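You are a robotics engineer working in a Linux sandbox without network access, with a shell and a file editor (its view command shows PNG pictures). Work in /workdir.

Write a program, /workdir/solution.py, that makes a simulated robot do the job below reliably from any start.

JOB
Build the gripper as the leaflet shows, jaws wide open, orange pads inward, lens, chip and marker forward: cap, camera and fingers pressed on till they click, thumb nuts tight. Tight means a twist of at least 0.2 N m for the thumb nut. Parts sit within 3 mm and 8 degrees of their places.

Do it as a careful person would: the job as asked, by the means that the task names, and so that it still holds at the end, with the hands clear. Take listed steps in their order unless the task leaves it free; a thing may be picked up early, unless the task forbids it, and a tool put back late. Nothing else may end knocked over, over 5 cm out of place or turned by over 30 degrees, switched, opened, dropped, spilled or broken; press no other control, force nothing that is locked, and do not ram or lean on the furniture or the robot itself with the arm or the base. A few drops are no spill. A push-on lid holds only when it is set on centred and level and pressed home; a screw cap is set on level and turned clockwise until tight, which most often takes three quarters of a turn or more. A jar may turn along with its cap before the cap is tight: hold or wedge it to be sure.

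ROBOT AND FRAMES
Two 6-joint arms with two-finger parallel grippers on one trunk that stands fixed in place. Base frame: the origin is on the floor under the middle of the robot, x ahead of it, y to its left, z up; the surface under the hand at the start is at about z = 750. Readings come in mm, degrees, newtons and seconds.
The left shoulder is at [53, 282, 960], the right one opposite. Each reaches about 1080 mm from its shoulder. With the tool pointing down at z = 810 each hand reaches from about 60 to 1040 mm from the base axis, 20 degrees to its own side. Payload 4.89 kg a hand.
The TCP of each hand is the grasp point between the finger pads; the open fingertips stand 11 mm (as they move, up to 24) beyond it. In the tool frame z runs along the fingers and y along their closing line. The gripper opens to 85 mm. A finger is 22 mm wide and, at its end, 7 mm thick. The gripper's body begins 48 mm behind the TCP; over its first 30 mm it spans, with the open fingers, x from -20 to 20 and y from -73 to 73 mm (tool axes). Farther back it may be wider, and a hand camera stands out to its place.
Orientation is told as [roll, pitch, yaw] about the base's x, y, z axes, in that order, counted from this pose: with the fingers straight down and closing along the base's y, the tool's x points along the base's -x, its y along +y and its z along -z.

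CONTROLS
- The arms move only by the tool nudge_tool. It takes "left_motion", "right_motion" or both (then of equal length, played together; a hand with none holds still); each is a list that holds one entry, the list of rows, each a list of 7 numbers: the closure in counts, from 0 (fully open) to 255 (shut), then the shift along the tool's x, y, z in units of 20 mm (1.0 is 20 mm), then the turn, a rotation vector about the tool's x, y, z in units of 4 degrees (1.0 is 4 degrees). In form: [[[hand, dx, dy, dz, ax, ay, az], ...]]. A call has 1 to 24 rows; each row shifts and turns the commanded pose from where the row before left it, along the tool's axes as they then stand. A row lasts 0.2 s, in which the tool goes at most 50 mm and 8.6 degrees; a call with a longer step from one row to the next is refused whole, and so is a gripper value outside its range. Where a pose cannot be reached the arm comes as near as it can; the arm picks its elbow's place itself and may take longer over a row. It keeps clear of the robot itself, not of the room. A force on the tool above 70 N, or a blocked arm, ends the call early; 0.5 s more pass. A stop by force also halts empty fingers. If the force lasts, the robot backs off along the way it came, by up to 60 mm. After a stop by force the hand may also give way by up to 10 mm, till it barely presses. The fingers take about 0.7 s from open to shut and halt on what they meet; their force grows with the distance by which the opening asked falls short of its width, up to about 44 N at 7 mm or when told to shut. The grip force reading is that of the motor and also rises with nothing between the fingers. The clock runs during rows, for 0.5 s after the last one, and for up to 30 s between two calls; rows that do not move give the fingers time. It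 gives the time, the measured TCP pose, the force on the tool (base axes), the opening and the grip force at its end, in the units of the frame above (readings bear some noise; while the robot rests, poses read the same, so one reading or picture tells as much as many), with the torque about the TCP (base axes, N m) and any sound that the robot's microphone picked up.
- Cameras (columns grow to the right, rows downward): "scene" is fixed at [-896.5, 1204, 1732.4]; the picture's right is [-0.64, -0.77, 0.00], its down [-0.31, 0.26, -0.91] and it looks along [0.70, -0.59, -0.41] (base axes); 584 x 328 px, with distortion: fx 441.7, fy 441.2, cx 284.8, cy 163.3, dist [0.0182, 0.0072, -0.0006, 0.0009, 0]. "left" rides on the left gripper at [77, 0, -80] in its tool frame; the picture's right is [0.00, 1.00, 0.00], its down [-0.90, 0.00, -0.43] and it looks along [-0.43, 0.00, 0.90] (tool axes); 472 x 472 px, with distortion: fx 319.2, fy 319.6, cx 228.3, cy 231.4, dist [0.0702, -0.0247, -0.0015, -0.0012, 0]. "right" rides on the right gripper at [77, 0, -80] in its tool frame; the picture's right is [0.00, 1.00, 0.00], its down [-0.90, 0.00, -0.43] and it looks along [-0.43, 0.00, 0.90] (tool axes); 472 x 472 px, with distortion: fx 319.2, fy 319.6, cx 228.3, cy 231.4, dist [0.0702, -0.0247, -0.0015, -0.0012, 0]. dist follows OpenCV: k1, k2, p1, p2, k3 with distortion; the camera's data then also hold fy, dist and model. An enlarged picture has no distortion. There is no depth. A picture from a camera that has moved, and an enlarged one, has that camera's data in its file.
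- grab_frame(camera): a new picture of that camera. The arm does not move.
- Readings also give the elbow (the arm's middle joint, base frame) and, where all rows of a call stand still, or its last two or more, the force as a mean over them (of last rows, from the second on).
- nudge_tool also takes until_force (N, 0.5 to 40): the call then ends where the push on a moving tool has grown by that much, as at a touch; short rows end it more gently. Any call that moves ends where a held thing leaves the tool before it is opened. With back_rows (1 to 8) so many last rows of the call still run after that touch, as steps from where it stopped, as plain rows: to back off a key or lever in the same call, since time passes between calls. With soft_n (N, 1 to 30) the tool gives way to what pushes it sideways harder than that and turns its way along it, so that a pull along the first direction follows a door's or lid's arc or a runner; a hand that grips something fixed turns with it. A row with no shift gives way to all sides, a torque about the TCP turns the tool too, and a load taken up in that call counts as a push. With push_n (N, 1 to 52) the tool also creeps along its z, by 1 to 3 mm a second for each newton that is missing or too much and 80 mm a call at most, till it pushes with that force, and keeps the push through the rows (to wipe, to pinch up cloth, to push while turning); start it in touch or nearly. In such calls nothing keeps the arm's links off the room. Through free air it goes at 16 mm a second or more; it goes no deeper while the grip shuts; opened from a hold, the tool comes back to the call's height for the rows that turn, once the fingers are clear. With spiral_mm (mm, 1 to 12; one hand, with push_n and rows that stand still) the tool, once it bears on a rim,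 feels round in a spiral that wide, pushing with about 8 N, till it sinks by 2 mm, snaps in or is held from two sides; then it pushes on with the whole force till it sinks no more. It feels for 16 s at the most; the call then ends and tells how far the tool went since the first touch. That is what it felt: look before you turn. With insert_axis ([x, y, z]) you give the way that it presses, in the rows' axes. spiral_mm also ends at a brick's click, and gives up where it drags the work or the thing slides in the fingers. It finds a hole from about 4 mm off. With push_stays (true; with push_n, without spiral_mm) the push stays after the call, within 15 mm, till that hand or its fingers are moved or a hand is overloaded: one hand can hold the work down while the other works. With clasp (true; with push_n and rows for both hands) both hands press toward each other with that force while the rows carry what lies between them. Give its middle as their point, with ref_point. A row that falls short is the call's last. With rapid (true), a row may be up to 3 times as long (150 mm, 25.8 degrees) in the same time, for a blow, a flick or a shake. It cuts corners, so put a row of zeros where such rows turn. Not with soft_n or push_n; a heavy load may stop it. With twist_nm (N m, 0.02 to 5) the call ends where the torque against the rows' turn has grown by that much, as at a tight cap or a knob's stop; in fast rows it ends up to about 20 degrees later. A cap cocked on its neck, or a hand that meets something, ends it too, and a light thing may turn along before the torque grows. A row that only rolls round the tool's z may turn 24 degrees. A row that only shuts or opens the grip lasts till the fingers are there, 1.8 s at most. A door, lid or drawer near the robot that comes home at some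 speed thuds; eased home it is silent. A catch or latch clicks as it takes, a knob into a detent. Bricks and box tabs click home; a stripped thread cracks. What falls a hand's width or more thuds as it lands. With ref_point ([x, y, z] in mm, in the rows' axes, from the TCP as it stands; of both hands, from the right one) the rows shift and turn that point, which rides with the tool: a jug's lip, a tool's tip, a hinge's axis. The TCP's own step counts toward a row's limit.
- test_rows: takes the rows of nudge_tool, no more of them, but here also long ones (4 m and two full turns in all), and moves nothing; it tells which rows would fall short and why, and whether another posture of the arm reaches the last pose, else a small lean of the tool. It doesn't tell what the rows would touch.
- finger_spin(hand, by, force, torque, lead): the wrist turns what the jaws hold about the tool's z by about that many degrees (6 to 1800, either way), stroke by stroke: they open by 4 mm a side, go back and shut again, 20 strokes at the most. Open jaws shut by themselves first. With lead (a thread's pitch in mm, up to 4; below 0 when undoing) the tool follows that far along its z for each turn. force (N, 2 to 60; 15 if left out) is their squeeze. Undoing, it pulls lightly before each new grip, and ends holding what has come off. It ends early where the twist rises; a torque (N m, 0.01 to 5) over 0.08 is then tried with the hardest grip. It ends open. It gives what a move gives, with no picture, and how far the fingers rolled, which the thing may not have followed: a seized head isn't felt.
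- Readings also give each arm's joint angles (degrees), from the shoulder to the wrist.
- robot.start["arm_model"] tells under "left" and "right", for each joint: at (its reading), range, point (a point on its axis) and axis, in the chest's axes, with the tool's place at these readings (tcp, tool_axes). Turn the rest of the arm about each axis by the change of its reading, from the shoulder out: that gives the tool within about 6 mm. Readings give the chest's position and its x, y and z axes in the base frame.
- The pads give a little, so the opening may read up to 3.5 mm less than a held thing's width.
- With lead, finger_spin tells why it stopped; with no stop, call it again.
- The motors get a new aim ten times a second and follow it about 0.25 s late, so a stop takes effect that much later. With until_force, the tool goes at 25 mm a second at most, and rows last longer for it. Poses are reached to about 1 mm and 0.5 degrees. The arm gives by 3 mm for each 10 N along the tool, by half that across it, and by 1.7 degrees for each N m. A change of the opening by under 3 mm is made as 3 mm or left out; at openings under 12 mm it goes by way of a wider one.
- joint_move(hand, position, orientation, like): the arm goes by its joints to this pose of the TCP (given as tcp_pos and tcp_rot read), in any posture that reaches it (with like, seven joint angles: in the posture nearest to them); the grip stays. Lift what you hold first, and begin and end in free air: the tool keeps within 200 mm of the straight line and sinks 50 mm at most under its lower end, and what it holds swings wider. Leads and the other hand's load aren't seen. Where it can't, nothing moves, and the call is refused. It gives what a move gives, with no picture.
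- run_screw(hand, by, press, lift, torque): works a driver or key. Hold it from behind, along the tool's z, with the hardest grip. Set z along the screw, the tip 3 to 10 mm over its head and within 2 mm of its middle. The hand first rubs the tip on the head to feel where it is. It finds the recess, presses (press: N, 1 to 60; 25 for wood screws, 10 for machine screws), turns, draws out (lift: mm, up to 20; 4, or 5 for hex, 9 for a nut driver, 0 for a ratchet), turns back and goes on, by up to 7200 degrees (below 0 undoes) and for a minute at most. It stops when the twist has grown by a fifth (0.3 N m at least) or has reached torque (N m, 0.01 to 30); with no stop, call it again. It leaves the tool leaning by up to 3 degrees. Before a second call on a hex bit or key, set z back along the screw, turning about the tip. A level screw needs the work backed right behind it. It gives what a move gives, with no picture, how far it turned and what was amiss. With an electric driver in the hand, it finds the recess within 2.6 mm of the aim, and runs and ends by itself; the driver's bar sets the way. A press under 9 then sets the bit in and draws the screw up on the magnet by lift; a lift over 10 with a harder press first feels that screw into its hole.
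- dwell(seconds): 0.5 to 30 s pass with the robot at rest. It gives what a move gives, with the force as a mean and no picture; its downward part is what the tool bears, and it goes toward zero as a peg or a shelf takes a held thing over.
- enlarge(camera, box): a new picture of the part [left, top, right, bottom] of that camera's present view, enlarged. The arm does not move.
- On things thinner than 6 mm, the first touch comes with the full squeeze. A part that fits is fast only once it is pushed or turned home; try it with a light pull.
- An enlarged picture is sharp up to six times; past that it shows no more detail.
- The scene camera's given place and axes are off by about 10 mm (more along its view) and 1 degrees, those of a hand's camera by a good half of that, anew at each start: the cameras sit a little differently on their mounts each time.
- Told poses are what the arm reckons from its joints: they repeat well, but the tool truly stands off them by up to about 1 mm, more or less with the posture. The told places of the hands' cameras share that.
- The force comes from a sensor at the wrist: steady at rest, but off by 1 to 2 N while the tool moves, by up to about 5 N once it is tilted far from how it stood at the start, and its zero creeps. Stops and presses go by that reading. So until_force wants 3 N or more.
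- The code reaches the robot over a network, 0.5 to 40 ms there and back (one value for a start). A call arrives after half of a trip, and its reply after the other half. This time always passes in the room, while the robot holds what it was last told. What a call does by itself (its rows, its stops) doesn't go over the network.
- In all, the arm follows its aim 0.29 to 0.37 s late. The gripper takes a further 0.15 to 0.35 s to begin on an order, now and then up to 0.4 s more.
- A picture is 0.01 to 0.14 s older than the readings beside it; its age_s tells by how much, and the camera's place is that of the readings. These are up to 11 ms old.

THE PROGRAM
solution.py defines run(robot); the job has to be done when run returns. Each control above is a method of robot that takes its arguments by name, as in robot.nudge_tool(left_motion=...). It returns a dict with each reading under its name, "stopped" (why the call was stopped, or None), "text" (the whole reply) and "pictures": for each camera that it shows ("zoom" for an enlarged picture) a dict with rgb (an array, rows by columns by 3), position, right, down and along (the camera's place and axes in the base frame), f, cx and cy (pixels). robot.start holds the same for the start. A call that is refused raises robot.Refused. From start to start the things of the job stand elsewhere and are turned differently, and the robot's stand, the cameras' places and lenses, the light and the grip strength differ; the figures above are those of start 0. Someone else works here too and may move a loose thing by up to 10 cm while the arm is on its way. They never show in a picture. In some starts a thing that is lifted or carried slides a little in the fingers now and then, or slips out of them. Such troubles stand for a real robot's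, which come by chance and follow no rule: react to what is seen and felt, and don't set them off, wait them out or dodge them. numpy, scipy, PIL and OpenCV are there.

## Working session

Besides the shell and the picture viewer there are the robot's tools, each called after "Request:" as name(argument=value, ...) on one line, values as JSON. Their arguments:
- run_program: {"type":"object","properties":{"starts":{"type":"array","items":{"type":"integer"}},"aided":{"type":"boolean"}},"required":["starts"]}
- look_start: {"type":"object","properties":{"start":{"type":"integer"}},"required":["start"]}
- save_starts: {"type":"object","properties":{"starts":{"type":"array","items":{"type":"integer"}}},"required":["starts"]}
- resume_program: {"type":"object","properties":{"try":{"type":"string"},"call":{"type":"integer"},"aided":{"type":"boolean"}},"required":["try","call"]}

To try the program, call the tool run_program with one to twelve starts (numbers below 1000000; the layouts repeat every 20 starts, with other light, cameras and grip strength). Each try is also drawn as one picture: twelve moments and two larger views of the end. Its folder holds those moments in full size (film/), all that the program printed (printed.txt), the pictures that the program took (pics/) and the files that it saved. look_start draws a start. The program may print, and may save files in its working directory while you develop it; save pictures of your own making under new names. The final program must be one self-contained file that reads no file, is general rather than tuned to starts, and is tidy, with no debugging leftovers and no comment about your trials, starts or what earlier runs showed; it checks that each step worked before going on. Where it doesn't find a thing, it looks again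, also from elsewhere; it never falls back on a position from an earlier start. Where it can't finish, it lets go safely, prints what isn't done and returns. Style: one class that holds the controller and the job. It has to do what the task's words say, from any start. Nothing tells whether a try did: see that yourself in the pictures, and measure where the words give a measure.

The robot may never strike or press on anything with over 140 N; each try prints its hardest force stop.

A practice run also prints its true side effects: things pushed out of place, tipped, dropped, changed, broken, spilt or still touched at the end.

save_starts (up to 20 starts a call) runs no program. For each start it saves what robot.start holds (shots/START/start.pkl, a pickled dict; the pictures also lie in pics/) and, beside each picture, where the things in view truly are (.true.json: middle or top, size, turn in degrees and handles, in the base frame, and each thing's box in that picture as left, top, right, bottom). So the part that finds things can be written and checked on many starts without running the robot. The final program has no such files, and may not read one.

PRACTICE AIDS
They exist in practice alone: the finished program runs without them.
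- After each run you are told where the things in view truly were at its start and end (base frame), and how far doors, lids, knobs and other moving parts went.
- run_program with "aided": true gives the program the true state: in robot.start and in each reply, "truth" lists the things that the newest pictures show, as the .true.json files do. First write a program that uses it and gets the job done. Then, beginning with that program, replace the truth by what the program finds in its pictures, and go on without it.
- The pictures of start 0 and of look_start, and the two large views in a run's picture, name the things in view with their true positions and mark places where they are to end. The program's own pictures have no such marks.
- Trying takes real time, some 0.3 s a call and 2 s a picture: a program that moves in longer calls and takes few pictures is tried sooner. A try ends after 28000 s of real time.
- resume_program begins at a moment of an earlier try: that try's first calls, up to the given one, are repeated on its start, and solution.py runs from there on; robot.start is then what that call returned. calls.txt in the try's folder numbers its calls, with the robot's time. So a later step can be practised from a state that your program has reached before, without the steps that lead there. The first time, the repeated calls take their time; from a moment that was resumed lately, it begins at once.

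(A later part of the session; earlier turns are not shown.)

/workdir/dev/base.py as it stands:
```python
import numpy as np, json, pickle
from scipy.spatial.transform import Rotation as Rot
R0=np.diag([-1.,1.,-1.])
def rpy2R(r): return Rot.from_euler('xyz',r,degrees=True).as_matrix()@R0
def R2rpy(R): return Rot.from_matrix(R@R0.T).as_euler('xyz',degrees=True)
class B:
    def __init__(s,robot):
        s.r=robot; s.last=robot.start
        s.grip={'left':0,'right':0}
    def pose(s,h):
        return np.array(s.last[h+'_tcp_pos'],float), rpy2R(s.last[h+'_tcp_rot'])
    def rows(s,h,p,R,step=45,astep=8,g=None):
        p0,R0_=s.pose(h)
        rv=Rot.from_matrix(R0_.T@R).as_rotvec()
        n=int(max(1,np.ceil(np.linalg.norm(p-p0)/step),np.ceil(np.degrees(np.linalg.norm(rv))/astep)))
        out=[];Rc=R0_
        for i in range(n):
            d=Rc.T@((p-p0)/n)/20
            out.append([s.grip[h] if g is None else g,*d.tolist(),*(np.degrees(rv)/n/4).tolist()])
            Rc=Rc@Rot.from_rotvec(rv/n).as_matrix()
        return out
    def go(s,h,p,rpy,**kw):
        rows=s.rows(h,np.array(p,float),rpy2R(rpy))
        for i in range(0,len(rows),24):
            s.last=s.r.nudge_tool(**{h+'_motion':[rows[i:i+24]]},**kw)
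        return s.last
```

Request:
run_program(starts=[1], aided=true)

```text
start 1: the program ran to its end; ended at 50 s after 55 calls; force stops 0; side effects: none; picture: runs/006_start1/film.png
truly, at the start (base frame, mm): gripper body middle [584.0, 59.0, 789.0], turned -141.0 degrees; gear motor middle [476.0, 474.0, 772.0], turned -75.0 degrees; pinion gear middle [540.0, 386.0, 764.0], turned -97.0 degrees; gear rack middle [593.0, 382.0, 774.0], turned -89.0 degrees; guide roller middle [659.0, 470.0, 756.0], turned -83.0 degrees; cover strip middle [518.0, -192.0, 763.0], turned -90.0 degrees; rubber fingertip middle [488.0, -331.0, 774.0], turned -14.0 degrees; gear rack middle [596.0, 260.0, 774.0], turned -89.0 degrees; guide roller middle [535.0, 296.0, 764.0], turned 106.0 degrees; cover strip middle [576.0, -192.0, 763.0], turned -90.0 degrees; rubber fingertip middle [591.0, -339.0, 774.0], turned -35.0 degrees; marker tile middle [630.0, -310.0, 785.0], turned -90.0 degrees; driver card middle [688.0, -310.0, 785.0], turned -90.0 degrees; shaft cap middle [469.0, 420.0, 765.0], turned -23.0 degrees; thumb nut middle [684.0, 395.0, 765.0], turned 127.0 degrees; gripper finger middle [463.0, -120.0, 765.0], turned -27.0 degrees
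truly, at the end (base frame, mm): gripper body middle [584.0, 59.0, 789.0], turned -141.0 degrees; gear motor middle [476.0, 474.0, 772.0], turned -75.0 degrees; pinion gear middle [540.0, 386.0, 764.0], turned -97.0 degrees; gear rack middle [593.0, 382.0, 774.0], turned -89.0 degrees; guide roller middle [659.0, 470.0, 756.0], turned -83.0 degrees; cover strip middle [518.0, -192.0, 763.0], turned -90.0 degrees; rubber fingertip middle [488.0, -331.0, 774.0], turned -14.0 degrees; gear rack middle [596.0, 260.0, 774.0], turned -89.0 degrees; guide roller middle [535.0, 296.0, 764.0], turned 106.0 degrees; cover strip middle [576.0, -192.0, 763.0], turned -90.0 degrees; rubber fingertip middle [591.0, -339.0, 774.0], turned -35.0 degrees; marker tile middle [630.0, -310.0, 785.0], turned -90.0 degrees; driver card middle [688.0, -310.0, 785.0], turned -90.0 degrees; shaft cap middle [469.0, 420.0, 765.0], turned -23.0 degrees; thumb nut middle [684.0, 395.0, 765.0], turned 127.0 degrees; gripper finger middle [463.0, -120.0, 765.0], turned -27.0 degrees
joint 6 at its end (1 is at the shoulder); short by 560.0 mm and 1.0 degrees; no clear posture reaches the last pose from here)', 'truth': [{'name': 'gripper body', 'centre': [584.0, 59.0, 789.0], 'size': [170.0, 142.0, 78.0], 'yaw': -141.0, 'tilt': 0, 'foot_top_z': [750.0, 828.0]}, {'name': 'gear motor', 'centre': [476.0, 474.0, 772.0], 'size': [42.0, 42.0, 45.0], 'yaw': -75.0, 'tilt': 0, 'foot_top_z': [750.0, 795.0]}, {'name': 'pinion gear', 'centre': [540.0, 386.0, 764.0], 'size': [35.0, 35.0, 12.0], 'yaw': -97.0, 'tilt': 0, 'foot_top_z': [758.0, 770.0]}, {'name': 'gear rack', 'centre': [593.0, 382.0, 774.0], 'size': [89.0, 37.0, 32.0], 'yaw': -89.0, 'tilt': 0, 'foot_top_z': [758.0, 790.0]}, {'name': 'guide roller',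 'centre': [659.0, 470.0, 756.0], 'size': [16.0, 15.0, 12.0], 'yaw': -83.0, 'tilt': 0, 'foot_top_z': [750.0, 762.0]}, {'name': 'cover strip', 'centre': [518.0, -192.0, 763.0], 'size': [120.0, 28.0, 10.0], 'yaw': -90.0, 'tilt': 0, 'foot_top_z': [758.0, 768.0]}, {'name': 'rubber fingertip', 'centre': [488.0, -331.0, 774.0], 'size': [20.0, 23.0, 32.0], 'yaw': -14.0, 'tilt': 0, 'foot_top_z': [758.0, 790.0]}, {'name': 'gear rack', 'centre': [596.0, 260.0, 774.0], 'size': [89.0, 37.0, 32.0], 'yaw': -89.0, 'tilt': 0, 'foot_top_z': [758.0, 790.0]}, {'name': 'guide roller', 'centre': [535.0, 296.0, 764.0], 'size': [16.0, 15.0, 12.0], 'yaw': 106.0, 'tilt': 0, 'foot_top_z': [758.0, 770.0]}, {'name': 'cover strip', 'centre': [576.0, -192.0, 763.0], 'size': [120.0, 28.0, 10.0], 'yaw': -90.0, 'tilt': 0, 'foot_top_z': [758.0, 768.0]}, {'name': 'rubber fingertip', 'centre': [591.0, -339.0, 774.0], 'size': [20.0, 23.0, 32.0], 'yaw': -35.0, 'tilt': 0, 'foot_top_z': [758.0, 790.0]}, {'name': 'marker tile', 'centre': [630.0, -310.0, 785.0], 'size': [40.0, 4.0, 54.0], 'yaw': -90.0, 'tilt': 0, 'foot_top_z': [758.0, 812.0]}, {'name': 'driver card', 'centre': [688.0, -310.0, 785.0], 'size': [40.0, 7.0, 54.0], 'yaw': -90.0, 'tilt': 0, 'foot_top_z': [758.0, 812.0]}, {'name': 'shaft cap', 'centre': [469.0, 420.0, 765.0], 'size': [21.0, 21.0, 14.0], 'yaw': -23.0, 'tilt': 0, 'foot_top_z': [758.0, 772.0]}, {'name': 'thumb nut', 'centre': [684.0, 395.0, 765.0], 'size': [27.0, 27.0, 15.0], 'yaw': 127.0, 'tilt': 0, 'foot_top_z': [758.0, 773.0]}, {'name': 'gripper finger', 'centre': [463.0, -120.0, 765.0], 'size': [28.0, 22.0, 72.0], 'yaw': -27.0, 'tilt': 87, 'foot_top_z': [748.0, 781.0]}], 'pictures': {}}
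['Refused', 'start']
cpu 0.11382579803466797
4.12.0 1.16.1 2.3.5 True
```

```bash
cd /workdir; cat $(ls -d runs/* | tail -1)/printed.txt
```

```text
go 1.5 [600.2, -200.0, 949.3] [0.2, 0.1, 30.1] [0.8, 0.2, -0.1] 85.1 0.0
dwell 2.5 [599.8, -199.8, 949.9] [0.1, -0.1, 29.9] [0.4, 0.0, 0.1] 85.1 0.1
zero 3.4 [599.9, -199.8, 949.9] [0.1, -0.1, 29.9] [0.3, 0.1, 0.0] 85.1 0.0
corr 4.2 [599.9, -199.8, 949.9] [0.1, -0.1, 29.9] [0.3, 0.0, -0.1] 85.1 0.1
corr 5.0 [599.9, -199.7, 949.9] [-0.2, 0.3, 30.4] [-0.1, 0.0, -0.3] 85.1 0.0
corr 5.8 [599.8, -200.6, 950.2] [0.1, -0.1, 29.9] [-0.1, 0.0, 0.1] 85.1 0.1
go 8.8 [620.1, -229.9, 900.0] [-0.1, 20.0, -60.0] [0.7, 0.0, -0.4] 85.1 0.1
dwell 9.8 [620.0, -229.9, 900.1] [-0.1, 20.0, -59.9] [0.6, 0.1, -0.1] 85.1 0.0
zero 10.7 [620.0, -229.9, 900.1] [-0.1, 20.0, -59.9] [0.5, 0.1, -0.4] 85.1 0.0
corr 11.5 [620.0, -229.9, 900.2] [-0.1, 19.9, -60.4] [0.2, 0.1, -0.1] 85.1 0.0
corr 12.3 [620.0, -229.9, 900.2] [-0.1, 20.0, -59.9] [0.5, 0.1, -0.2] 85.1 0.0
corr 13.1 [620.1, -229.9, 900.2] [-0.1, 20.0, -59.9] [0.7, 0.1, -0.4] 85.1 0.1
go 13.9 [621.2, -230.6, 899.0] [0.3, 20.3, -59.7] [0.3, -0.2, -0.3] 85.1 0.0
dwell 14.9 [621.1, -230.5, 899.1] [0.3, 20.3, -59.7] [0.1, 0.0, -0.4] 85.1 0.1
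zero 15.7 [621.1, -230.5, 899.1] [0.3, 20.3, -59.7] [0.3, -0.1, -0.6] 85.1 0.1
corr 16.5 [620.0, -229.8, 900.2] [-0.1, 19.9, -60.4] [0.4, -0.1, -0.5] 85.1 0.1
corr 17.4 [620.9, -230.4, 900.0] [-0.1, 20.0, -59.8] [0.2, 0.1, -0.4] 85.1 0.1
corr 18.2 [620.4, -229.2, 899.9] [-0.1, 19.9, -59.8] [0.2, 0.0, -0.3] 85.1 0.1
go 19.0 [620.8, -230.7, 899.9] [0.4, 20.2, -60.3] [0.0, 0.3, -0.2] 85.1 0.0
dwell 20.0 [620.9, -230.6, 899.9] [0.4, 20.2, -60.3] [0.2, 0.0, -0.4] 85.1 0.0
zero 20.8 [620.9, -230.6, 899.9] [0.4, 20.2, -60.3] [0.3, 0.0, -0.4] 85.1 0.0
corr 21.6 [620.0, -230.0, 900.1] [0.0, 19.9, -60.4] [0.2, 0.1, -0.5] 85.1 0.1
corr 22.4 [621.0, -230.4, 898.7] [0.0, 19.9, -60.4] [0.3, 0.1, -0.7] 85.1 0.0
corr 23.2 [620.0, -230.0, 900.1] [0.0, 19.9, -59.9] [0.3, -0.2, -0.3] 85.1 0.1
t 28.634088277816772
g0 24.1 [620.0, -230.0, 900.0] [0.0, 19.9, -59.9] [0.3, -0.1, -0.4] 85.1 0.0
g20 25.3 [620.1, -230.0, 900.0] [0.0, 19.9, -59.9] [0.5, 0.1, -0.5] 78.4 0.0
g40 26.5 [620.1, -230.0, 900.0] [0.0, 19.9, -59.9] [0.6, -0.1, -0.3] 72.3 0.1
g60 27.9 [620.1, -230.0, 900.0] [0.0, 19.9, -59.9] [0.5, -0.1, -0.4] 65.3 0.0
g80 29.1 [620.1, -230.0, 900.0] [0.0, 19.9, -59.9] [0.4, -0.3, -0.3] 58.4 0.1
g100 30.1 [620.1, -230.0, 900.0] [0.0, 19.9, -59.9] [0.6, -0.2, -0.3] 52.5 0.0
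g120 31.3 [620.1, -230.0, 900.0] [0.0, 19.9, -59.9] [0.6, -0.1, -0.5] 45.1 0.1
g140 32.5 [620.1, -230.0, 900.0] [0.0, 19.9, -59.9] [0.5, 0.0, -0.4] 38.4 0.1
g160 33.8 [620.1, -230.0, 900.0] [0.0, 19.9, -59.9] [0.5, 0.1, -0.5] 32.3 0.1
g180 35.0 [620.1, -230.0, 900.0] [0.0, 19.9, -59.9] [0.4, 0.0, -0.5] 25.3 0.1
g200 36.2 [620.1, -230.0, 900.0] [0.0, 19.9, -59.9] [0.4, -0.1, -0.4] 18.4 0.0
g220 37.4 [620.1, -230.0, 900.0] [0.0, 19.9, -59.9] [0.4, -0.1, -0.5] 11.2 0.1
g240 38.6 [620.1, -230.0, 900.0] [0.0, 19.9, -59.9] [0.5, -0.1, -0.6] 4.5 0.0
g255 39.6 [620.1, -230.0, 900.0] [0.0, 19.9, -59.9] [0.5, -0.1, -0.7] 0.0 29.9
g240 40.8 [620.1, -230.0, 900.0] [0.0, 19.9, -59.9] [0.4, -0.1, -0.5] 6.1 0.1
g230 42.2 [620.1, -230.0, 900.0] [0.0, 19.9, -59.9] [0.6, -0.1, -0.5] 8.0 0.1
g220 43.7 [620.1, -230.0, 900.0] [0.0, 19.9, -59.9] [0.5, 0.1, -0.3] 12.0 0.0
g210 45.1 [620.1, -230.0, 900.0] [0.0, 19.9, -59.9] [0.6, 0.1, -0.2] 14.7 0.0
g200 46.5 [620.1, -230.0, 900.0] [0.0, 19.9, -59.9] [0.5, -0.1, -0.5] 17.9 0.0
g100 47.9 [620.1, -230.0, 900.0] [0.0, 19.9, -59.9] [0.5, 0.2, -0.5] 52.0 0.1
g0 49.3 [620.1, -230.0, 900.0] [0.0, 19.9, -59.9] [0.6, -0.1, -0.4] 84.8 0.0
t 30.928613424301147
t 2.228682279586792
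t 1.5570614337921143 (472, 472, 3)
{'position': array([ 598. , -190.7, 1001. ]), 'right': array([8.648e-01, 5.021e-01, 8.000e-04]), 'down': array([ 0.4997, -0.8608,  0.0978]), 'along': array([ 0.0498, -0.0842, -0.9952]), 'f': 3077.9, 'cx': 1212.9, 'cy': 1242.5, 'age_s': 0.11, 'rgb': (472, 472, 3)}
{'position': array([ 598. , -190.7, 1001. ]), 'right': array([8.648e-01, 5.021e-01, 8.000e-04]), 'down': array([ 0.4997, -0.8608,  0.0978]), 'along': array([ 0.0498, -0.0842, -0.9952]), 'f': 328.6, 'cx': 228.0, 'cy': 230.8, 'age_s': 0.106, 'rgb': (472, 472, 3)}
{'position': array([ 598. , -190.7, 1001. ]), 'right': array([8.648e-01, 5.021e-01, 8.000e-04]), 'down': array([ 0.4997, -0.8608,  0.0978]), 'along': array([ 0.0498, -0.0842, -0.9952]), 'f': 319.2, 'cx': 228.3, 'cy': 231.4, 'fy': 319.6, 'dist': array([ 0.0702, -0.0247, -0.0015, -0.0012,  0.    ]), 'model': 'radial', 'age_s': 0.093, 'rgb': (472, 472, 3)}
{'stopped': None, 'text': 'right hand would fall short: row 2 (row 2: joint 6 at its end (1 is at the shoulder); short by 560.0 mm and 1.0 degrees; no clear posture reaches the last pose from here)', 'right hand would fall short': 'row 2 (row 2: joint 6 at its end (1 is at the shoulder); short by 560.0 mm and 1.0 degrees; no clear posture reaches the last pose from here)', 'truth': [{'name': 'gripper body', 'centre': [584.0, 59.0, 789.0], 'size': [170.0, 142.0, 78.0], 'yaw': -141.0, 'tilt': 0, 'foot_top_z': [750.0, 828.0]}, {'name': 'gear motor', 'centre': [476.0, 474.0, 772.0], 'size': [42.0, 42.0, 45.0], 'yaw': -75.0, 'tilt': 0, 'foot_top_z': [750.0, 795.0]}, {'name': 'pinion gear', 'centre': [540.0, 386.0, 764.0], 'size': [35.0, 35.0, 12.0], 'yaw': -97.0, 'tilt': 0, 'foot_top_z': [758.0, 770.0]}, {'name': 'gear rack', 'centre': [593.0, 382.0, 774.0], 'size': [89.0, 37.0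, 32.0], 'yaw': -89.0, 'tilt': 0, 'foot_top_z': [758.0, 790.0]}, {'name': 'guide roller', 'centre': [659.0, 470.0, 756.0], 'size': [16.0, 15.0, 12.0], 'yaw': -83.0, 'tilt': 0, 'foot_top_z': [750.0, 762.0]}, {'name': 'cover strip', 'centre': [518.0, -192.0, 763.0], 'size': [120.0, 28.0, 10.0], 'yaw': -90.0, 'tilt': 0, 'foot_top_z': [758.0, 768.0]}, {'name': 'rubber fingertip', 'centre': [488.0, -331.0, 774.0], 'size': [20.0, 23.0, 32.0], 'yaw': -14.0, 'tilt': 0, 'foot_top_z': [758.0, 790.0]}, {'name': 'gear rack', 'centre': [596.0, 260.0, 774.0], 'size': [89.0, 37.0, 32.0], 'yaw': -89.0, 'tilt': 0, 'foot_top_z': [758.0, 790.0]}, {'name': 'guide roller', 'centre': [535.0, 296.0, 764.0], 'size': [16.0, 15.0, 12.0], 'yaw': 106.0, 'tilt': 0, 'foot_top_z': [758.0, 770.0]}, {'name': 'cover strip', 'centre': [576.0, -192.0, 763.0], 'size': [120.0, 28.0, 10.0], 'yaw': -90.0, 'tilt': 0, 'foot_top_z': [758.0, 768.0]}, {'name': 'rubber fingertip', 'centre': [591.0, -339.0, 774.0], 'size': [20.0, 23.0, 32.0], 'yaw': -35.0, 'tilt': 0, 'foot_top_z': [758.0, 790.0]}, {'name': 'marker tile', 'centre': [630.0, -310.0, 785.0], 'size': [40.0, 4.0, 54.0], 'yaw': -90.0, 'tilt': 0, 'foot_top_z': [758.0, 812.0]}, {'name': 'driver card', 'centre': [688.0, -310.0, 785.0], 'size': [40.0, 7.0, 54.0], 'yaw': -90.0, 'tilt': 0, 'foot_top_z': [758.0, 812.0]}, {'name': 'shaft cap', 'centre': [469.0, 420.0, 765.0], 'size': [21.0, 21.0, 14.0], 'yaw': -23.0, 'tilt': 0, 'foot_top_z': [758.0, 772.0]}, {'name': 'thumb nut', 'centre': [684.0, 395.0, 765.0], 'size': [27.0, 27.0, 15.0], 'yaw': 127.0, 'tilt': 0, 'foot_top_z': [758.0, 773.0]}, {'name': 'gripper finger', 'centre': [463.0, -120.0, 765.0], 'size': [28.0, 22.0, 72.0], 'yaw': -27.0, 'tilt': 87, 'foot_top_z': [748.0, 781.0]}], 'pictures': {}}
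['Refused', 'start']
cpu 0.11382579803466797
4.12.0 1.16.1 2.3.5 True
```

```bash
cd /workdir; cat dev/base.py > solution.py; cat >> solution.py <<'EOF'
import time
def run(robot):
    b=B(robot); t=time.time(); print('T0',t)
    def show(tag,tgt,rp,h='right'):
        r=b.last; print(tag,r['clock'],np.round(np.array(r[h+'_tcp_pos'])-tgt,1),np.round(np.array(r[h+'_tcp_rot'])-rp,1),r[h+'_joint angles'])
    rp=np.array([0,0,30.]); tgt=np.array([600,-200,950.])
    b.go('right',tgt,rp); show('go',tgt,rp)
    for d in (0.3,1,3,10,30):
        for k in range(6):
            tgt=tgt+[0,0,d*(-1 if k<3 else 1)]
            b.last=robot.nudge_tool(right_motion=[[[0,0,0,d/20*(1 if k<3 else -1),0,0,0]]]); show('rel%g'%d,tgt,rp)
    for d in (3,10,30):
        for k in range(6):
            tgt=tgt+[0,0,d*(-1 if k<3 else 1)]
            b.go('right',tgt,rp); show('abs%g'%d,tgt,rp)
    print('T1',time.time(),time.time()-t)
EOF
```

```text
(no output)
```

Request:
run_program(starts=[1,2,3,4])

```text
start 1: the program ran to its end; ended at 41 s after 49 calls; force stops 0; side effects: none; picture: runs/007_start1/film.png
truly, at the start (base frame, mm): gripper body middle [584.0, 59.0, 789.0], turned -141.0 degrees; gear motor middle [476.0, 474.0, 772.0], turned -75.0 degrees; pinion gear middle [540.0, 386.0, 764.0], turned -97.0 degrees; gear rack middle [593.0, 382.0, 774.0], turned -89.0 degrees; guide roller middle [659.0, 470.0, 756.0], turned -83.0 degrees; cover strip middle [518.0, -192.0, 763.0], turned -90.0 degrees; rubber fingertip middle [488.0, -331.0, 774.0], turned -14.0 degrees; gear rack middle [596.0, 260.0, 774.0], turned -89.0 degrees; guide roller middle [535.0, 296.0, 764.0], turned 106.0 degrees; cover strip middle [576.0, -192.0, 763.0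], turned -90.0 degrees; rubber fingertip middle [591.0, -339.0, 774.0], turned -35.0 degrees; marker tile middle [630.0, -310.0, 785.0], turned -90.0 degrees; driver card middle [688.0, -310.0, 785.0], turned -90.0 degrees; shaft cap middle [469.0, 420.0, 765.0], turned -23.0 degrees; thumb nut middle [684.0, 395.0, 765.0], turned 127.0 degrees; gripper finger middle [463.0, -120.0, 765.0], turned -27.0 degrees
truly, at the end (base frame, mm): gripper body middle [584.0, 59.0, 789.0], turned -141.0 degrees; gear motor middle [476.0, 474.0, 772.0], turned -75.0 degrees; pinion gear middle [540.0, 386.0, 764.0], turned -97.0 degrees; gear rack middle [593.0, 382.0, 774.0], turned -89.0 degrees; guide roller middle [659.0, 470.0, 756.0], turned -83.0 degrees; cover strip middle [518.0, -192.0, 763.0], turned -90.0 degrees; rubber fingertip middle [488.0, -331.0, 774.0], turned -14.0 degrees; gear rack middle [596.0, 260.0, 774.0], turned -89.0 degrees; guide roller middle [535.0, 296.0, 764.0], turned 106.0 degrees; cover strip middle [576.0, -192.0, 763.0], turned -90.0 degrees; rubber fingertip middle [591.0, -339.0, 774.0], turned -35.0 degrees; marker tile middle [630.0, -310.0, 785.0], turned -90.0 degrees; driver card middle [688.0, -310.0, 785.0], turned -90.0 degrees; shaft cap middle [469.0, 420.0, 765.0], turned -23.0 degrees; thumb nut middle [684.0, 395.0, 765.0], turned 127.0 degrees; gripper finger middle [463.0, -120.0, 765.0], turned -27.0 degrees
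8.8, 17.3, 0.0, 102.2, 119.5, 89.9, -21.2]
rel10 18.7 [ 0.   0.2 -0.1] [0.2 0.  0. ] [8.8, 18.1, 0.0, 102.9, 120.9, 89.9, -21.2]
rel10 19.5 [0.  0.1 0.1] [0.2 0.  0. ] [8.8, 17.3, 0.0, 102.2, 119.5, 89.9, -21.2]
rel10 20.3 [ 0.   0.1 -0.6] [0.2 0.  0. ] [8.8, 16.7, 0.0, 101.5, 118.2, 89.9, -21.2]
rel10 21.1 [-0.1  0.1  0.2] [0.2 0.  0. ] [8.8, 16.0, 0.0, 100.7, 116.6, 89.9, -21.2]
rel30 22.0 [-0.2  0.3  0.3] [0.2 0.1 0. ] [8.8, 18.1, 0.0, 102.9, 120.8, 89.9, -21.2]
rel30 22.8 [-0.3  0.6 -0.3] [0.2 0.  0. ] [8.8, 20.4, 0.0, 105.0, 125.2, 89.9, -21.2]
rel30 23.6 [-0.1  0.4  0.4] [0.2 0.1 0. ] [8.9, 22.9, 0.0, 106.6, 129.3, 89.9, -21.2]
rel30 24.4 [ 0.2  0.2 -0.2] [0.1 0.  0. ] [8.8, 20.4, 0.0, 105.0, 125.3, 89.9, -21.2]
rel30 25.2 [ 0.   0.2 -0.1] [0.2 0.  0. ] [8.8, 18.0, 0.0, 102.9, 120.9, 89.9, -21.2]
rel30 26.0 [ 0.   0.1 -0.3] [0.2 0.  0. ] [8.8, 16.1, 0.0, 100.7, 116.7, 89.9, -21.2]
abs3 26.8 [0.  0.1 0. ] [0.2 0.  0. ] [8.8, 16.2, 0.0, 100.9, 117.0, 89.9, -21.2]
abs3 27.6 [-0.3  0.3  0.1] [-0.2 -0.3  0. ] [9.0, 16.3, 0.0, 101.5, 118.1, 90.1, -21.1]
abs3 28.5 [ 0.7 -0.2  0.4] [-0.1  0.4  0. ] [9.0, 16.9, 0.0, 101.0, 117.5, 90.3, -21.1]
abs3 29.3 [-0.2  0.2 -1.1] [0.2 0.  0. ] [8.8, 16.5, 0.0, 101.2, 117.6, 89.8, -21.2]
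abs3 30.1 [-0.3  0.   0.4] [-0.2 -0.3  0. ] [8.9, 16.0, 0.0, 101.2, 117.6, 90.1, -21.1]
abs3 30.9 [-0.4  0.   0.5] [-0.1  0.4  0. ] [9.0, 16.2, 0.0, 100.4, 116.2, 90.3, -21.0]
abs10 31.7 [ 0.8 -0.3  0. ] [0.2 0.  0. ] [8.8, 16.7, 0.0, 101.4, 118.0, 89.8, -21.2]
abs10 32.5 [-0.4  0.2 -0.4] [-0.2 -0.3  0. ] [9.0, 17.2, 0.0, 102.6, 120.1, 90.1, -21.1]
abs10 33.3 [0.4 0.1 0.8] [0.2 0.  0. ] [8.8, 18.1, 0.0, 102.8, 120.8, 89.8, -21.2]
abs10 34.1 [-0.2  0.2 -0.2] [0.1 0.  0. ] [8.8, 17.3, 0.0, 102.3, 119.6, 89.9, -21.2]
abs10 35.0 [ 0.4  0.  -0.5] [-0.5  0.1  0. ] [9.1, 16.8, 0.0, 101.4, 118.3, 90.6, -20.9]
abs10 35.8 [ 0.  -1.1  0. ] [0.2 0.  0. ] [8.7, 16.0, 0.0, 100.7, 116.6, 89.9, -21.3]
abs30 36.6 [-0.5  0.5  0.5] [0.1 0.1 0.1] [8.9, 18.0, 0.0, 102.9, 120.8, 89.9, -21.2]
abs30 37.4 [ 0.3  0.2 -0.8] [-0.1  0.   0.1] [8.9, 20.4, 0.0, 105.0, 125.4, 90.1, -21.1]
abs30 38.2 [0.3 0.3 0.7] [-0.2  0.   0. ] [9.0, 22.8, 0.0, 106.6, 129.5, 90.1, -21.1]
abs30 39.0 [-0.3 -0.8 -0.7] [0.2 0.1 0. ] [8.8, 20.3, 0.0, 105.0, 125.2, 89.9, -21.3]
abs30 39.8 [-0.4  0.3  0.3] [-0.2 -0.2  0. ] [9.0, 17.9, 0.0, 103.2, 121.3, 90.1, -21.1]
abs30 40.7 [ 0.3 -0.1  0. ] [0.2 0.1 0. ] [8.8, 16.1, 0.0, 100.5, 116.4, 89.8, -21.2]
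T1 1798163757.9454622 50.30579376220703

start 2: the program ran to its end; ended at 44 s after 49 calls; force stops 0; side effects: none; picture: runs/007_start2/film.png
truly, at the start (base frame, mm): gripper body middle [590.0, -78.0, 789.0], turned -146.0 degrees; gear motor middle [557.0, 376.0, 777.0], turned -120.0 degrees; pinion gear middle [652.0, 323.0, 764.0], turned 73.0 degrees; gear rack middle [738.0, 365.0, 773.0], turned 25.0 degrees; guide roller middle [514.0, 289.0, 758.0], turned -94.0 degrees; cover strip middle [522.0, -294.0, 762.0], turned -43.0 degrees; rubber fingertip middle [504.0, -410.0, 761.0], turned -85.0 degrees; gear rack middle [576.0, 96.0, 771.0], turned 83.0 degrees; guide roller middle [640.0, 271.0, 764.0], turned 153.0 degrees; cover strip middle [626.0, -292.0, 763.0], turned -90.0 degrees; rubber fingertip middle [603.0, -422.0, 774.0], turned 175.0 degrees; marker tile middle [680.0, -410.0, 785.0], turned -90.0 degrees; driver card middle [738.0, -410.0, 785.0], turned -90.0 degrees; shaft cap middle [662.0, 179.0, 765.0], turned -92.0 degrees; thumb nut middle [728.0, 296.0, 765.0], turned -65.0 degrees; gripper finger middle [790.0, -399.0, 761.0], turned -157.0 degrees
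truly, at the end (base frame, mm): gripper body middle [590.0, -78.0, 789.0], turned -146.0 degrees; gear motor middle [557.0, 376.0, 777.0], turned -120.0 degrees; pinion gear middle [652.0, 323.0, 764.0], turned 73.0 degrees; gear rack middle [738.0, 365.0, 773.0], turned 25.0 degrees; guide roller middle [514.0, 289.0, 758.0], turned -94.0 degrees; cover strip middle [522.0, -294.0, 762.0], turned -43.0 degrees; rubber fingertip middle [504.0, -410.0, 761.0], turned -85.0 degrees; gear rack middle [576.0, 96.0, 771.0], turned 83.0 degrees; guide roller middle [640.0, 271.0, 764.0], turned 153.0 degrees; cover strip middle [626.0, -292.0, 763.0], turned -90.0 degrees; rubber fingertip middle [603.0, -422.0, 774.0], turned 175.0 degrees; marker tile middle [680.0, -410.0, 785.0], turned -90.0 degrees; driver card middle [738.0, -410.0, 785.0], turned -90.0 degrees; shaft cap middle [662.0, 179.0, 765.0], turned -92.0 degrees; thumb nut middle [728.0, 296.0, 765.0], turned -65.0 degrees; gripper finger middle [790.0, -399.0, 761.0], turned -157.0 degrees
10 19.9 [ 0.   0.3 -0.1] [-0.3  0.1  0.1] [9.0, 18.1, 0.0, 102.9, 121.0, 90.3, -21.1]
rel10 20.8 [-0.2  0.3  0.5] [-0.3  0.1  0.1] [9.0, 17.3, 0.0, 102.2, 119.6, 90.3, -21.1]
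rel10 21.7 [-0.2  0.2 -0.3] [-0.3  0.1  0.1] [9.0, 16.7, 0.0, 101.5, 118.2, 90.3, -21.1]
rel10 22.5 [-0.4  0.2 -0.3] [-0.3  0.1  0.1] [9.0, 16.1, 0.0, 100.7, 116.8, 90.3, -21.1]
rel30 23.4 [ 0.1  0.4 -0.1] [-0.3  0.2  0.1] [9.0, 18.1, 0.0, 102.9, 120.9, 90.3, -21.0]
rel30 24.3 [-0.1  0.4 -0.1] [-0.1  0.   0.1] [9.0, 20.3, 0.0, 105.0, 125.4, 90.1, -21.1]
rel30 25.2 [0.2 0.2 0.1] [-0.1  0.   0.1] [8.9, 22.9, 0.0, 106.7, 129.6, 90.1, -21.2]
rel30 26.1 [ 0.3  0.  -0.3] [-0.1 -0.1  0.1] [8.9, 20.3, 0.0, 105.1, 125.6, 90.1, -21.2]
rel30 26.9 [ 0.2  0.  -0.1] [-0.1 -0.1  0.1] [8.9, 18.0, 0.0, 103.1, 121.3, 90.1, -21.2]
rel30 27.8 [ 0.2  0.1 -0.3] [-0.1 -0.1  0.1] [8.9, 16.0, 0.0, 100.8, 117.0, 90.1, -21.2]
abs3 28.7 [0.4 0.2 0.4] [-0.1 -0.1  0.1] [8.9, 16.2, 0.0, 101.0, 117.3, 90.1, -21.2]
abs3 29.6 [-0.6 -0.6  0.2] [-0.1 -0.1  0.1] [8.9, 16.3, 0.0, 101.4, 117.8, 90.1, -21.2]
abs3 30.4 [0.5 0.5 0. ] [ 0.2  0.4 -0.3] [8.9, 16.8, 0.0, 101.0, 117.4, 89.9, -20.8]
abs3 31.3 [-0.3 -0.4 -0.4] [ 0.3 -0.2  0.2] [8.7, 16.3, 0.0, 101.4, 117.8, 89.7, -21.5]
abs3 32.2 [0.1 0.2 0. ] [-0.3  0.3 -0.3] [9.1, 16.3, 0.0, 100.8, 117.0, 90.4, -20.7]
abs3 33.1 [-0.1  0.6  0.1] [-0.2 -0.2  0.2] [9.0, 16.0, 0.0, 100.9, 117.2, 90.1, -21.2]
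abs10 33.9 [-0.5 -0.4 -0.5] [ 0.3 -0.1  0.2] [8.7, 16.6, 0.0, 101.7, 118.3, 89.7, -21.5]
abs10 34.8 [0.2 0.5 0.5] [-0.3  0.3 -0.2] [9.1, 17.5, 0.0, 102.0, 119.2, 90.4, -20.7]
abs10 35.7 [-0.3 -0.6  0. ] [ 0.5 -0.2 -0.2] [8.6, 17.9, 0.0, 103.1, 121.1, 89.5, -21.2]
abs10 36.6 [0.4 0.4 0.2] [-0.1 -0.1  0.3] [8.9, 17.3, 0.0, 102.3, 119.7, 90.1, -21.4]
abs10 37.5 [-0.4 -0.3 -0.3] [-0.2  0.1 -0.2] [8.9, 16.7, 0.0, 101.5, 118.2, 90.2, -20.9]
abs10 38.3 [ 0.1  0.5 -0.1] [-0.2  0.2 -0.2] [9.0, 16.1, 0.0, 100.5, 116.6, 90.2, -20.8]
abs30 39.2 [ 0.1 -0.7  0. ] [ 0.4 -0.2  0.3] [8.6, 18.0, 0.0, 103.1, 121.2, 89.5, -21.7]
abs30 40.1 [0.3 0.5 0.6] [-0.2  0.1 -0.2] [9.0, 20.4, 0.0, 104.8, 125.1, 90.2, -20.8]
abs30 41.0 [-0.5  0.3 -0.6] [0.  0.  0.2] [8.9, 22.9, 0.0, 106.8, 129.7, 90.0, -21.4]
abs30 41.8 [ 0.7 -0.8  0.6] [ 0.  -0.2 -0.2] [8.8, 20.3, 0.0, 105.0, 125.5, 89.9, -21.0]
abs30 42.7 [-0.4  0.2 -0.6] [ 0.  -0.1  0.3] [8.9, 18.0, 0.0, 103.1, 121.2, 89.9, -21.4]
abs30 43.6 [ 0.6 -0.2 -0.2] [ 0.1  0.  -0.2] [8.8, 16.1, 0.0, 100.6, 116.8, 89.9, -21.0]
T1 1798163759.8983138 53.348186016082764

start 3: the program ran to its end; ended at 41 s after 49 calls; force stops 0; side effects: none; picture: runs/007_start3/film.png
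truly, at the start (base frame, mm): gripper body middle [510.0, -10.0, 789.0], turned 13.0 degrees; gear motor middle [476.0, 370.0, 780.0], turned -81.0 degrees; pinion gear middle [425.0, 244.0, 763.0], turned 154.0 degrees; gear rack middle [565.0, 425.0, 772.0], turned -12.0 degrees; guide roller middle [644.0, 401.0, 764.0], turned -122.0 degrees; cover strip middle [449.0, -219.0, 763.0], turned 88.0 degrees; rubber fingertip middle [444.0, -425.0, 766.0], turned -2.0 degrees; gear rack middle [555.0, 238.0, 774.0], turned -89.0 degrees; guide roller middle [554.0, 352.0, 764.0], turned -52.0 degrees; cover strip middle [574.0, -251.0, 763.0], turned -99.0 degrees; rubber fingertip middle [498.0, -332.0, 774.0], turned -2.0 degrees; marker tile middle [580.0, -360.0, 785.0], turned -90.0 degrees; driver card middle [638.0, -360.0, 785.0], turned -90.0 degrees; shaft cap middle [677.0, 285.0, 762.0], turned -16.0 degrees; thumb nut middle [610.0, 337.0, 765.0], turned 160.0 degrees; gripper finger middle [411.0, -339.0, 764.0], turned -128.0 degrees
truly, at the end (base frame, mm): gripper body middle [510.0, -10.0, 789.0], turned 13.0 degrees; gear motor middle [476.0, 370.0, 780.0], turned -81.0 degrees; pinion gear middle [425.0, 244.0, 763.0], turned 154.0 degrees; gear rack middle [565.0, 425.0, 772.0], turned -12.0 degrees; guide roller middle [644.0, 401.0, 764.0], turned -122.0 degrees; cover strip middle [449.0, -219.0, 763.0], turned 88.0 degrees; rubber fingertip middle [444.0, -425.0, 766.0], turned -2.0 degrees; gear rack middle [555.0, 238.0, 774.0], turned -89.0 degrees; guide roller middle [554.0, 352.0, 764.0], turned -52.0 degrees; cover strip middle [574.0, -251.0, 763.0], turned -99.0 degrees; marker tile middle [580.0, -360.0, 785.0], turned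 -90.0 degrees; driver card middle [638.0, -360.0, 785.0], turned -90.0 degrees; shaft cap middle [677.0, 285.0, 762.0], turned -16.0 degrees; thumb nut middle [610.0, 337.0, 765.0], turned 160.0 degrees; gripper finger middle [411.0, -339.0, 764.0], turned -128.0 degrees; thumb nut middle [638.0, 171.0, 761.0], turned 171.0 degrees
.7 [ 0.1  0.1 -0.5] [ 0.  -0.1 -0.2] [8.9, 18.1, 0.0, 103.1, 121.3, 89.9, -21.0]
rel10 19.5 [0.2 0.1 0. ] [ 0.  -0.2 -0.2] [8.9, 17.3, 0.0, 102.4, 119.8, 89.9, -21.0]
rel10 20.4 [-0.1  0.1 -0.3] [ 0.  -0.1 -0.2] [8.9, 16.6, 0.0, 101.6, 118.4, 89.9, -21.0]
rel10 21.2 [-0.1  0.2 -0.6] [ 0.  -0.1 -0.2] [8.9, 16.0, 0.0, 100.9, 117.0, 89.9, -21.0]
rel30 22.0 [-0.2  0.2 -0.1] [ 0.  -0.1 -0.2] [8.9, 18.0, 0.0, 103.1, 121.2, 89.9, -20.9]
rel30 22.8 [-0.4  0.4  0. ] [ 0.  -0.1 -0.2] [8.9, 20.3, 0.0, 105.1, 125.4, 89.9, -20.9]
rel30 23.6 [-0.5  0.2 -0.5] [ 0.1 -0.1 -0.2] [8.9, 22.9, 0.0, 106.8, 129.7, 89.9, -20.9]
rel30 24.4 [-0.3  0.2 -0.5] [ 0.  -0.2 -0.2] [8.9, 20.3, 0.0, 105.2, 125.6, 89.9, -20.9]
rel30 25.3 [-0.1  0.1 -0.5] [ 0.  -0.2 -0.2] [8.9, 18.0, 0.0, 103.2, 121.3, 89.9, -21.0]
rel30 26.1 [-0.7  0.1 -0.9] [ 0.  -0.1 -0.2] [8.9, 15.9, 0.0, 101.0, 117.0, 89.9, -21.0]
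abs3 26.9 [0.8 0.  0. ] [ 0.  -0.1  0.2] [8.8, 16.3, 0.0, 100.9, 117.2, 89.9, -21.4]
abs3 27.7 [-0.6 -0.2  0.4] [-0.1  0.4 -0.2] [9.0, 16.5, 0.0, 100.9, 117.1, 90.2, -20.8]
abs3 28.5 [0.3 1.1 0.1] [ 0.  -0.1  0.3] [8.9, 16.6, 0.0, 101.4, 118.1, 89.9, -21.4]
abs3 29.4 [ 0.  -0.8 -0.5] [ 0.1 -0.1 -0.2] [8.8, 16.4, 0.0, 101.4, 117.8, 89.9, -21.1]
abs3 30.2 [-0.7 -0.1  0.5] [ 0.  -0.1 -0.2] [8.9, 16.1, 0.0, 101.1, 117.2, 89.9, -21.0]
abs3 31.0 [ 0.6 -0.4 -0.2] [ 0.1 -0.1  0.3] [8.8, 16.1, 0.0, 100.7, 116.9, 89.9, -21.5]
abs10 31.8 [0.4 0.6 0.4] [-0.1  0.4 -0.2] [9.0, 16.9, 0.0, 101.1, 117.6, 90.2, -20.8]
abs10 32.6 [-0.6 -0.1 -0.2] [ 0.1 -0.1  0.3] [8.8, 17.2, 0.0, 102.5, 119.8, 89.9, -21.5]
abs10 33.4 [ 0.8 -0.3  0.3] [ 0.  -0.1 -0.2] [8.8, 18.1, 0.0, 102.9, 121.1, 89.9, -21.0]
abs10 34.3 [-0.3  0.5 -0.3] [ 0.  -0.1 -0.2] [8.9, 17.3, 0.0, 102.4, 119.8, 89.9, -20.9]
abs10 35.1 [ 0.2 -0.2  0.2] [ 0.  -0.1  0.4] [8.8, 16.6, 0.0, 101.6, 118.3, 89.9, -21.5]
abs10 35.9 [-0.2  0.5 -0.3] [-0.1  0.4 -0.1] [9.0, 16.2, 0.0, 100.5, 116.3, 90.2, -20.8]
abs30 36.7 [-0.1 -0.7  0.5] [ 0.1 -0.1 -0.2] [8.8, 17.9, 0.0, 103.1, 121.1, 89.9, -21.1]
abs30 37.5 [ 0.1  0.6 -0.4] [ 0.  -0.1 -0.1] [8.9, 20.4, 0.0, 105.0, 125.4, 89.9, -20.9]
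abs30 38.4 [-0.3 -0.5  0.2] [0.1 0.  0.4] [8.8, 22.8, 0.0, 106.7, 129.5, 89.9, -21.5]
abs30 39.2 [0.1 0.  0.1] [ 0.  -0.1 -0.2] [8.8, 20.3, 0.0, 105.0, 125.4, 89.9, -21.0]
abs30 40.0 [ 0.3 -0.1 -0.2] [ 0.  -0.1 -0.1] [8.8, 18.0, 0.0, 103.0, 121.1, 89.9, -21.0]
abs30 40.8 [-0.4  0.3 -0.2] [-0.1  0.4  0.3] [9.0, 16.2, 0.0, 100.5, 116.3, 90.2, -21.3]
T1 1798163756.6460085 49.96099376678467

start 4: the program ran to its end; ended at 41 s after 49 calls; force stops 0; side effects: none; picture: runs/007_start4/film.png
truly, at the start (base frame, mm): gripper body middle [692.0, -110.0, 789.0], turned 120.0 degrees; gear motor middle [642.0, 278.0, 780.0], turned -60.0 degrees; pinion gear middle [630.0, 190.0, 764.0], turned -80.0 degrees; gear rack middle [706.0, 253.0, 774.0], turned -90.0 degrees; guide roller middle [756.0, 197.0, 764.0], turned -137.0 degrees; cover strip middle [597.0, -387.0, 763.0], turned 92.0 degrees; rubber fingertip middle [728.0, -526.0, 766.0], turned -119.0 degrees; gear rack middle [706.0, 131.0, 774.0], turned -90.0 degrees; guide roller middle [750.0, 296.0, 764.0], turned -32.0 degrees; cover strip middle [646.0, -399.0, 763.0], turned 94.0 degrees; rubber fingertip middle [692.0, -457.0, 774.0], turned -87.0 degrees; marker tile middle [730.0, -460.0, 785.0], turned -90.0 degrees; driver card middle [788.0, -460.0, 785.0], turned -90.0 degrees; shaft cap middle [661.0, 90.0, 765.0], turned -172.0 degrees; thumb nut middle [789.0, 241.0, 765.0], turned -8.0 degrees; gripper finger middle [830.0, -376.0, 766.0], turned 164.0 degrees
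truly, at the end (base frame, mm): gripper body middle [692.0, -110.0, 789.0], turned 120.0 degrees; gear motor middle [642.0, 278.0, 780.0], turned -60.0 degrees; pinion gear middle [630.0, 190.0, 764.0], turned -80.0 degrees; gear rack middle [706.0, 253.0, 774.0], turned -90.0 degrees; guide roller middle [756.0, 197.0, 764.0], turned -137.0 degrees; cover strip middle [597.0, -387.0, 763.0], turned 92.0 degrees; rubber fingertip middle [728.0, -526.0, 766.0], turned -119.0 degrees; gear rack middle [706.0, 131.0, 774.0], turned -90.0 degrees; guide roller middle [750.0, 296.0, 764.0], turned -32.0 degrees; cover strip middle [646.0, -399.0, 763.0], turned 94.0 degrees; rubber fingertip middle [692.0, -457.0, 774.0], turned -87.0 degrees; marker tile middle [730.0, -460.0, 785.0], turned -90.0 degrees; shaft cap middle [661.0, 90.0, 765.0], turned -172.0 degrees; thumb nut middle [789.0, 241.0, 765.0], turned -8.0 degrees; gripper finger middle [830.0, -376.0, 766.0], turned 164.0 degrees; thumb nut middle [782.0, 108.0, 765.0], turned -90.0 degrees
0, 102.2, 119.6, 89.8, -21.3]
rel10 18.7 [ 0.5  0.5 -0.3] [0.2 0.  0.1] [8.9, 18.1, 0.0, 102.9, 121.0, 89.8, -21.3]
rel10 19.5 [ 0.2  0.5 -0.1] [ 0.1 -0.1  0.1] [8.9, 17.3, 0.0, 102.3, 119.6, 89.8, -21.3]
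rel10 20.4 [-0.1  0.3 -0.1] [ 0.1 -0.1  0.1] [8.9, 16.7, 0.0, 101.5, 118.2, 89.8, -21.3]
rel10 21.2 [-0.2  0.4 -0.3] [0.1 0.  0.1] [8.9, 16.0, 0.0, 100.8, 116.8, 89.8, -21.3]
rel30 22.0 [-0.1  0.5  0.1] [0.2 0.  0.1] [8.9, 18.1, 0.0, 103.0, 121.0, 89.8, -21.3]
rel30 22.8 [ 0.1  0.4 -0.3] [0.2 0.  0.1] [8.9, 20.3, 0.0, 105.0, 125.3, 89.8, -21.3]
rel30 23.6 [0.1 0.5 0.2] [0.2 0.  0.1] [8.9, 22.9, 0.0, 106.6, 129.4, 89.8, -21.3]
rel30 24.5 [ 0.   0.5 -0.4] [ 0.1 -0.1  0.1] [8.9, 20.3, 0.0, 105.0, 125.4, 89.8, -21.3]
rel30 25.3 [ 0.2  0.6 -0.6] [ 0.1 -0.1  0.1] [8.9, 18.1, 0.0, 103.1, 121.2, 89.8, -21.3]
rel30 26.1 [ 0.1  0.2 -0.2] [ 0.1 -0.1  0.1] [8.9, 16.1, 0.0, 100.8, 116.8, 89.8, -21.3]
abs3 26.9 [0.  0.4 0.4] [0.2 0.  0.1] [8.8, 16.2, 0.0, 100.9, 117.1, 89.8, -21.3]
abs3 27.8 [-0.5 -0.6 -0.7] [-0.4 -0.1 -0.3] [8.9, 16.3, 0.0, 101.5, 118.1, 90.3, -20.7]
abs3 28.6 [0.4 0.2 0.3] [ 0.1 -0.1  0.1] [8.8, 16.6, 0.0, 101.4, 118.0, 89.8, -21.3]
abs3 29.4 [0.1 0.  0.3] [0.  0.5 0.1] [8.9, 16.6, 0.0, 100.7, 116.9, 90.1, -21.2]
abs3 30.2 [ 0.2 -0.1 -0.2] [0.2 0.  0.1] [8.8, 16.2, 0.0, 101.0, 117.2, 89.8, -21.3]
abs3 31.0 [-0.1 -0.1  0.1] [-0.4 -0.1 -0.4] [9.0, 16.0, 0.0, 100.9, 117.1, 90.3, -20.7]
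abs10 31.9 [ 0.   0.1 -0.3] [0.2 0.  0.1] [8.8, 16.7, 0.0, 101.5, 118.2, 89.8, -21.3]
abs10 32.7 [0.2 0.2 0.4] [0.2 0.  0.1] [8.8, 17.3, 0.0, 102.2, 119.5, 89.8, -21.3]
abs10 33.5 [-0.5 -0.6 -0.3] [-0.4 -0.2  0.1] [9.0, 17.9, 0.0, 103.3, 121.5, 90.3, -21.2]
abs10 34.3 [-0.1  0.3  0.2] [ 0.1 -0.1  0.1] [8.8, 17.3, 0.0, 102.3, 119.7, 89.9, -21.3]
abs10 35.1 [ 0.1  0.2 -0.5] [ 0.   0.3 -0.3] [9.0, 16.9, 0.0, 101.3, 117.9, 90.1, -20.8]
abs10 36.0 [0.1 0.3 0. ] [ 0.1 -0.3  0.2] [8.8, 15.9, 0.0, 100.9, 117.1, 89.8, -21.4]
abs30 36.8 [-0.1  0.   0.5] [ 0.   0.2 -0.2] [8.9, 18.1, 0.0, 102.8, 120.7, 90.1, -20.9]
abs30 37.6 [0.4 0.  0.3] [0.  0.1 0.3] [8.9, 20.4, 0.0, 104.8, 125.1, 90.1, -21.4]
abs30 38.4 [ 0.1 -0.3 -0.5] [ 0.   0.2 -0.2] [8.9, 23.0, 0.0, 106.6, 129.4, 90.1, -20.9]
abs30 39.3 [-0.1 -0.5 -0.1] [ 0.1 -0.4 -0.2] [8.7, 20.2, 0.0, 105.4, 125.8, 89.8, -21.0]
abs30 40.1 [-0.3  0.1  0.6] [0.  0.1 0.3] [8.9, 18.0, 0.0, 102.9, 120.8, 90.1, -21.3]
abs30 40.9 [-0.1  0.2 -0.6] [-0.1  0.  -0.2] [8.9, 16.1, 0.0, 100.7, 116.8, 90.1, -20.9]
T1 1798163754.4462903 50.127127170562744
```

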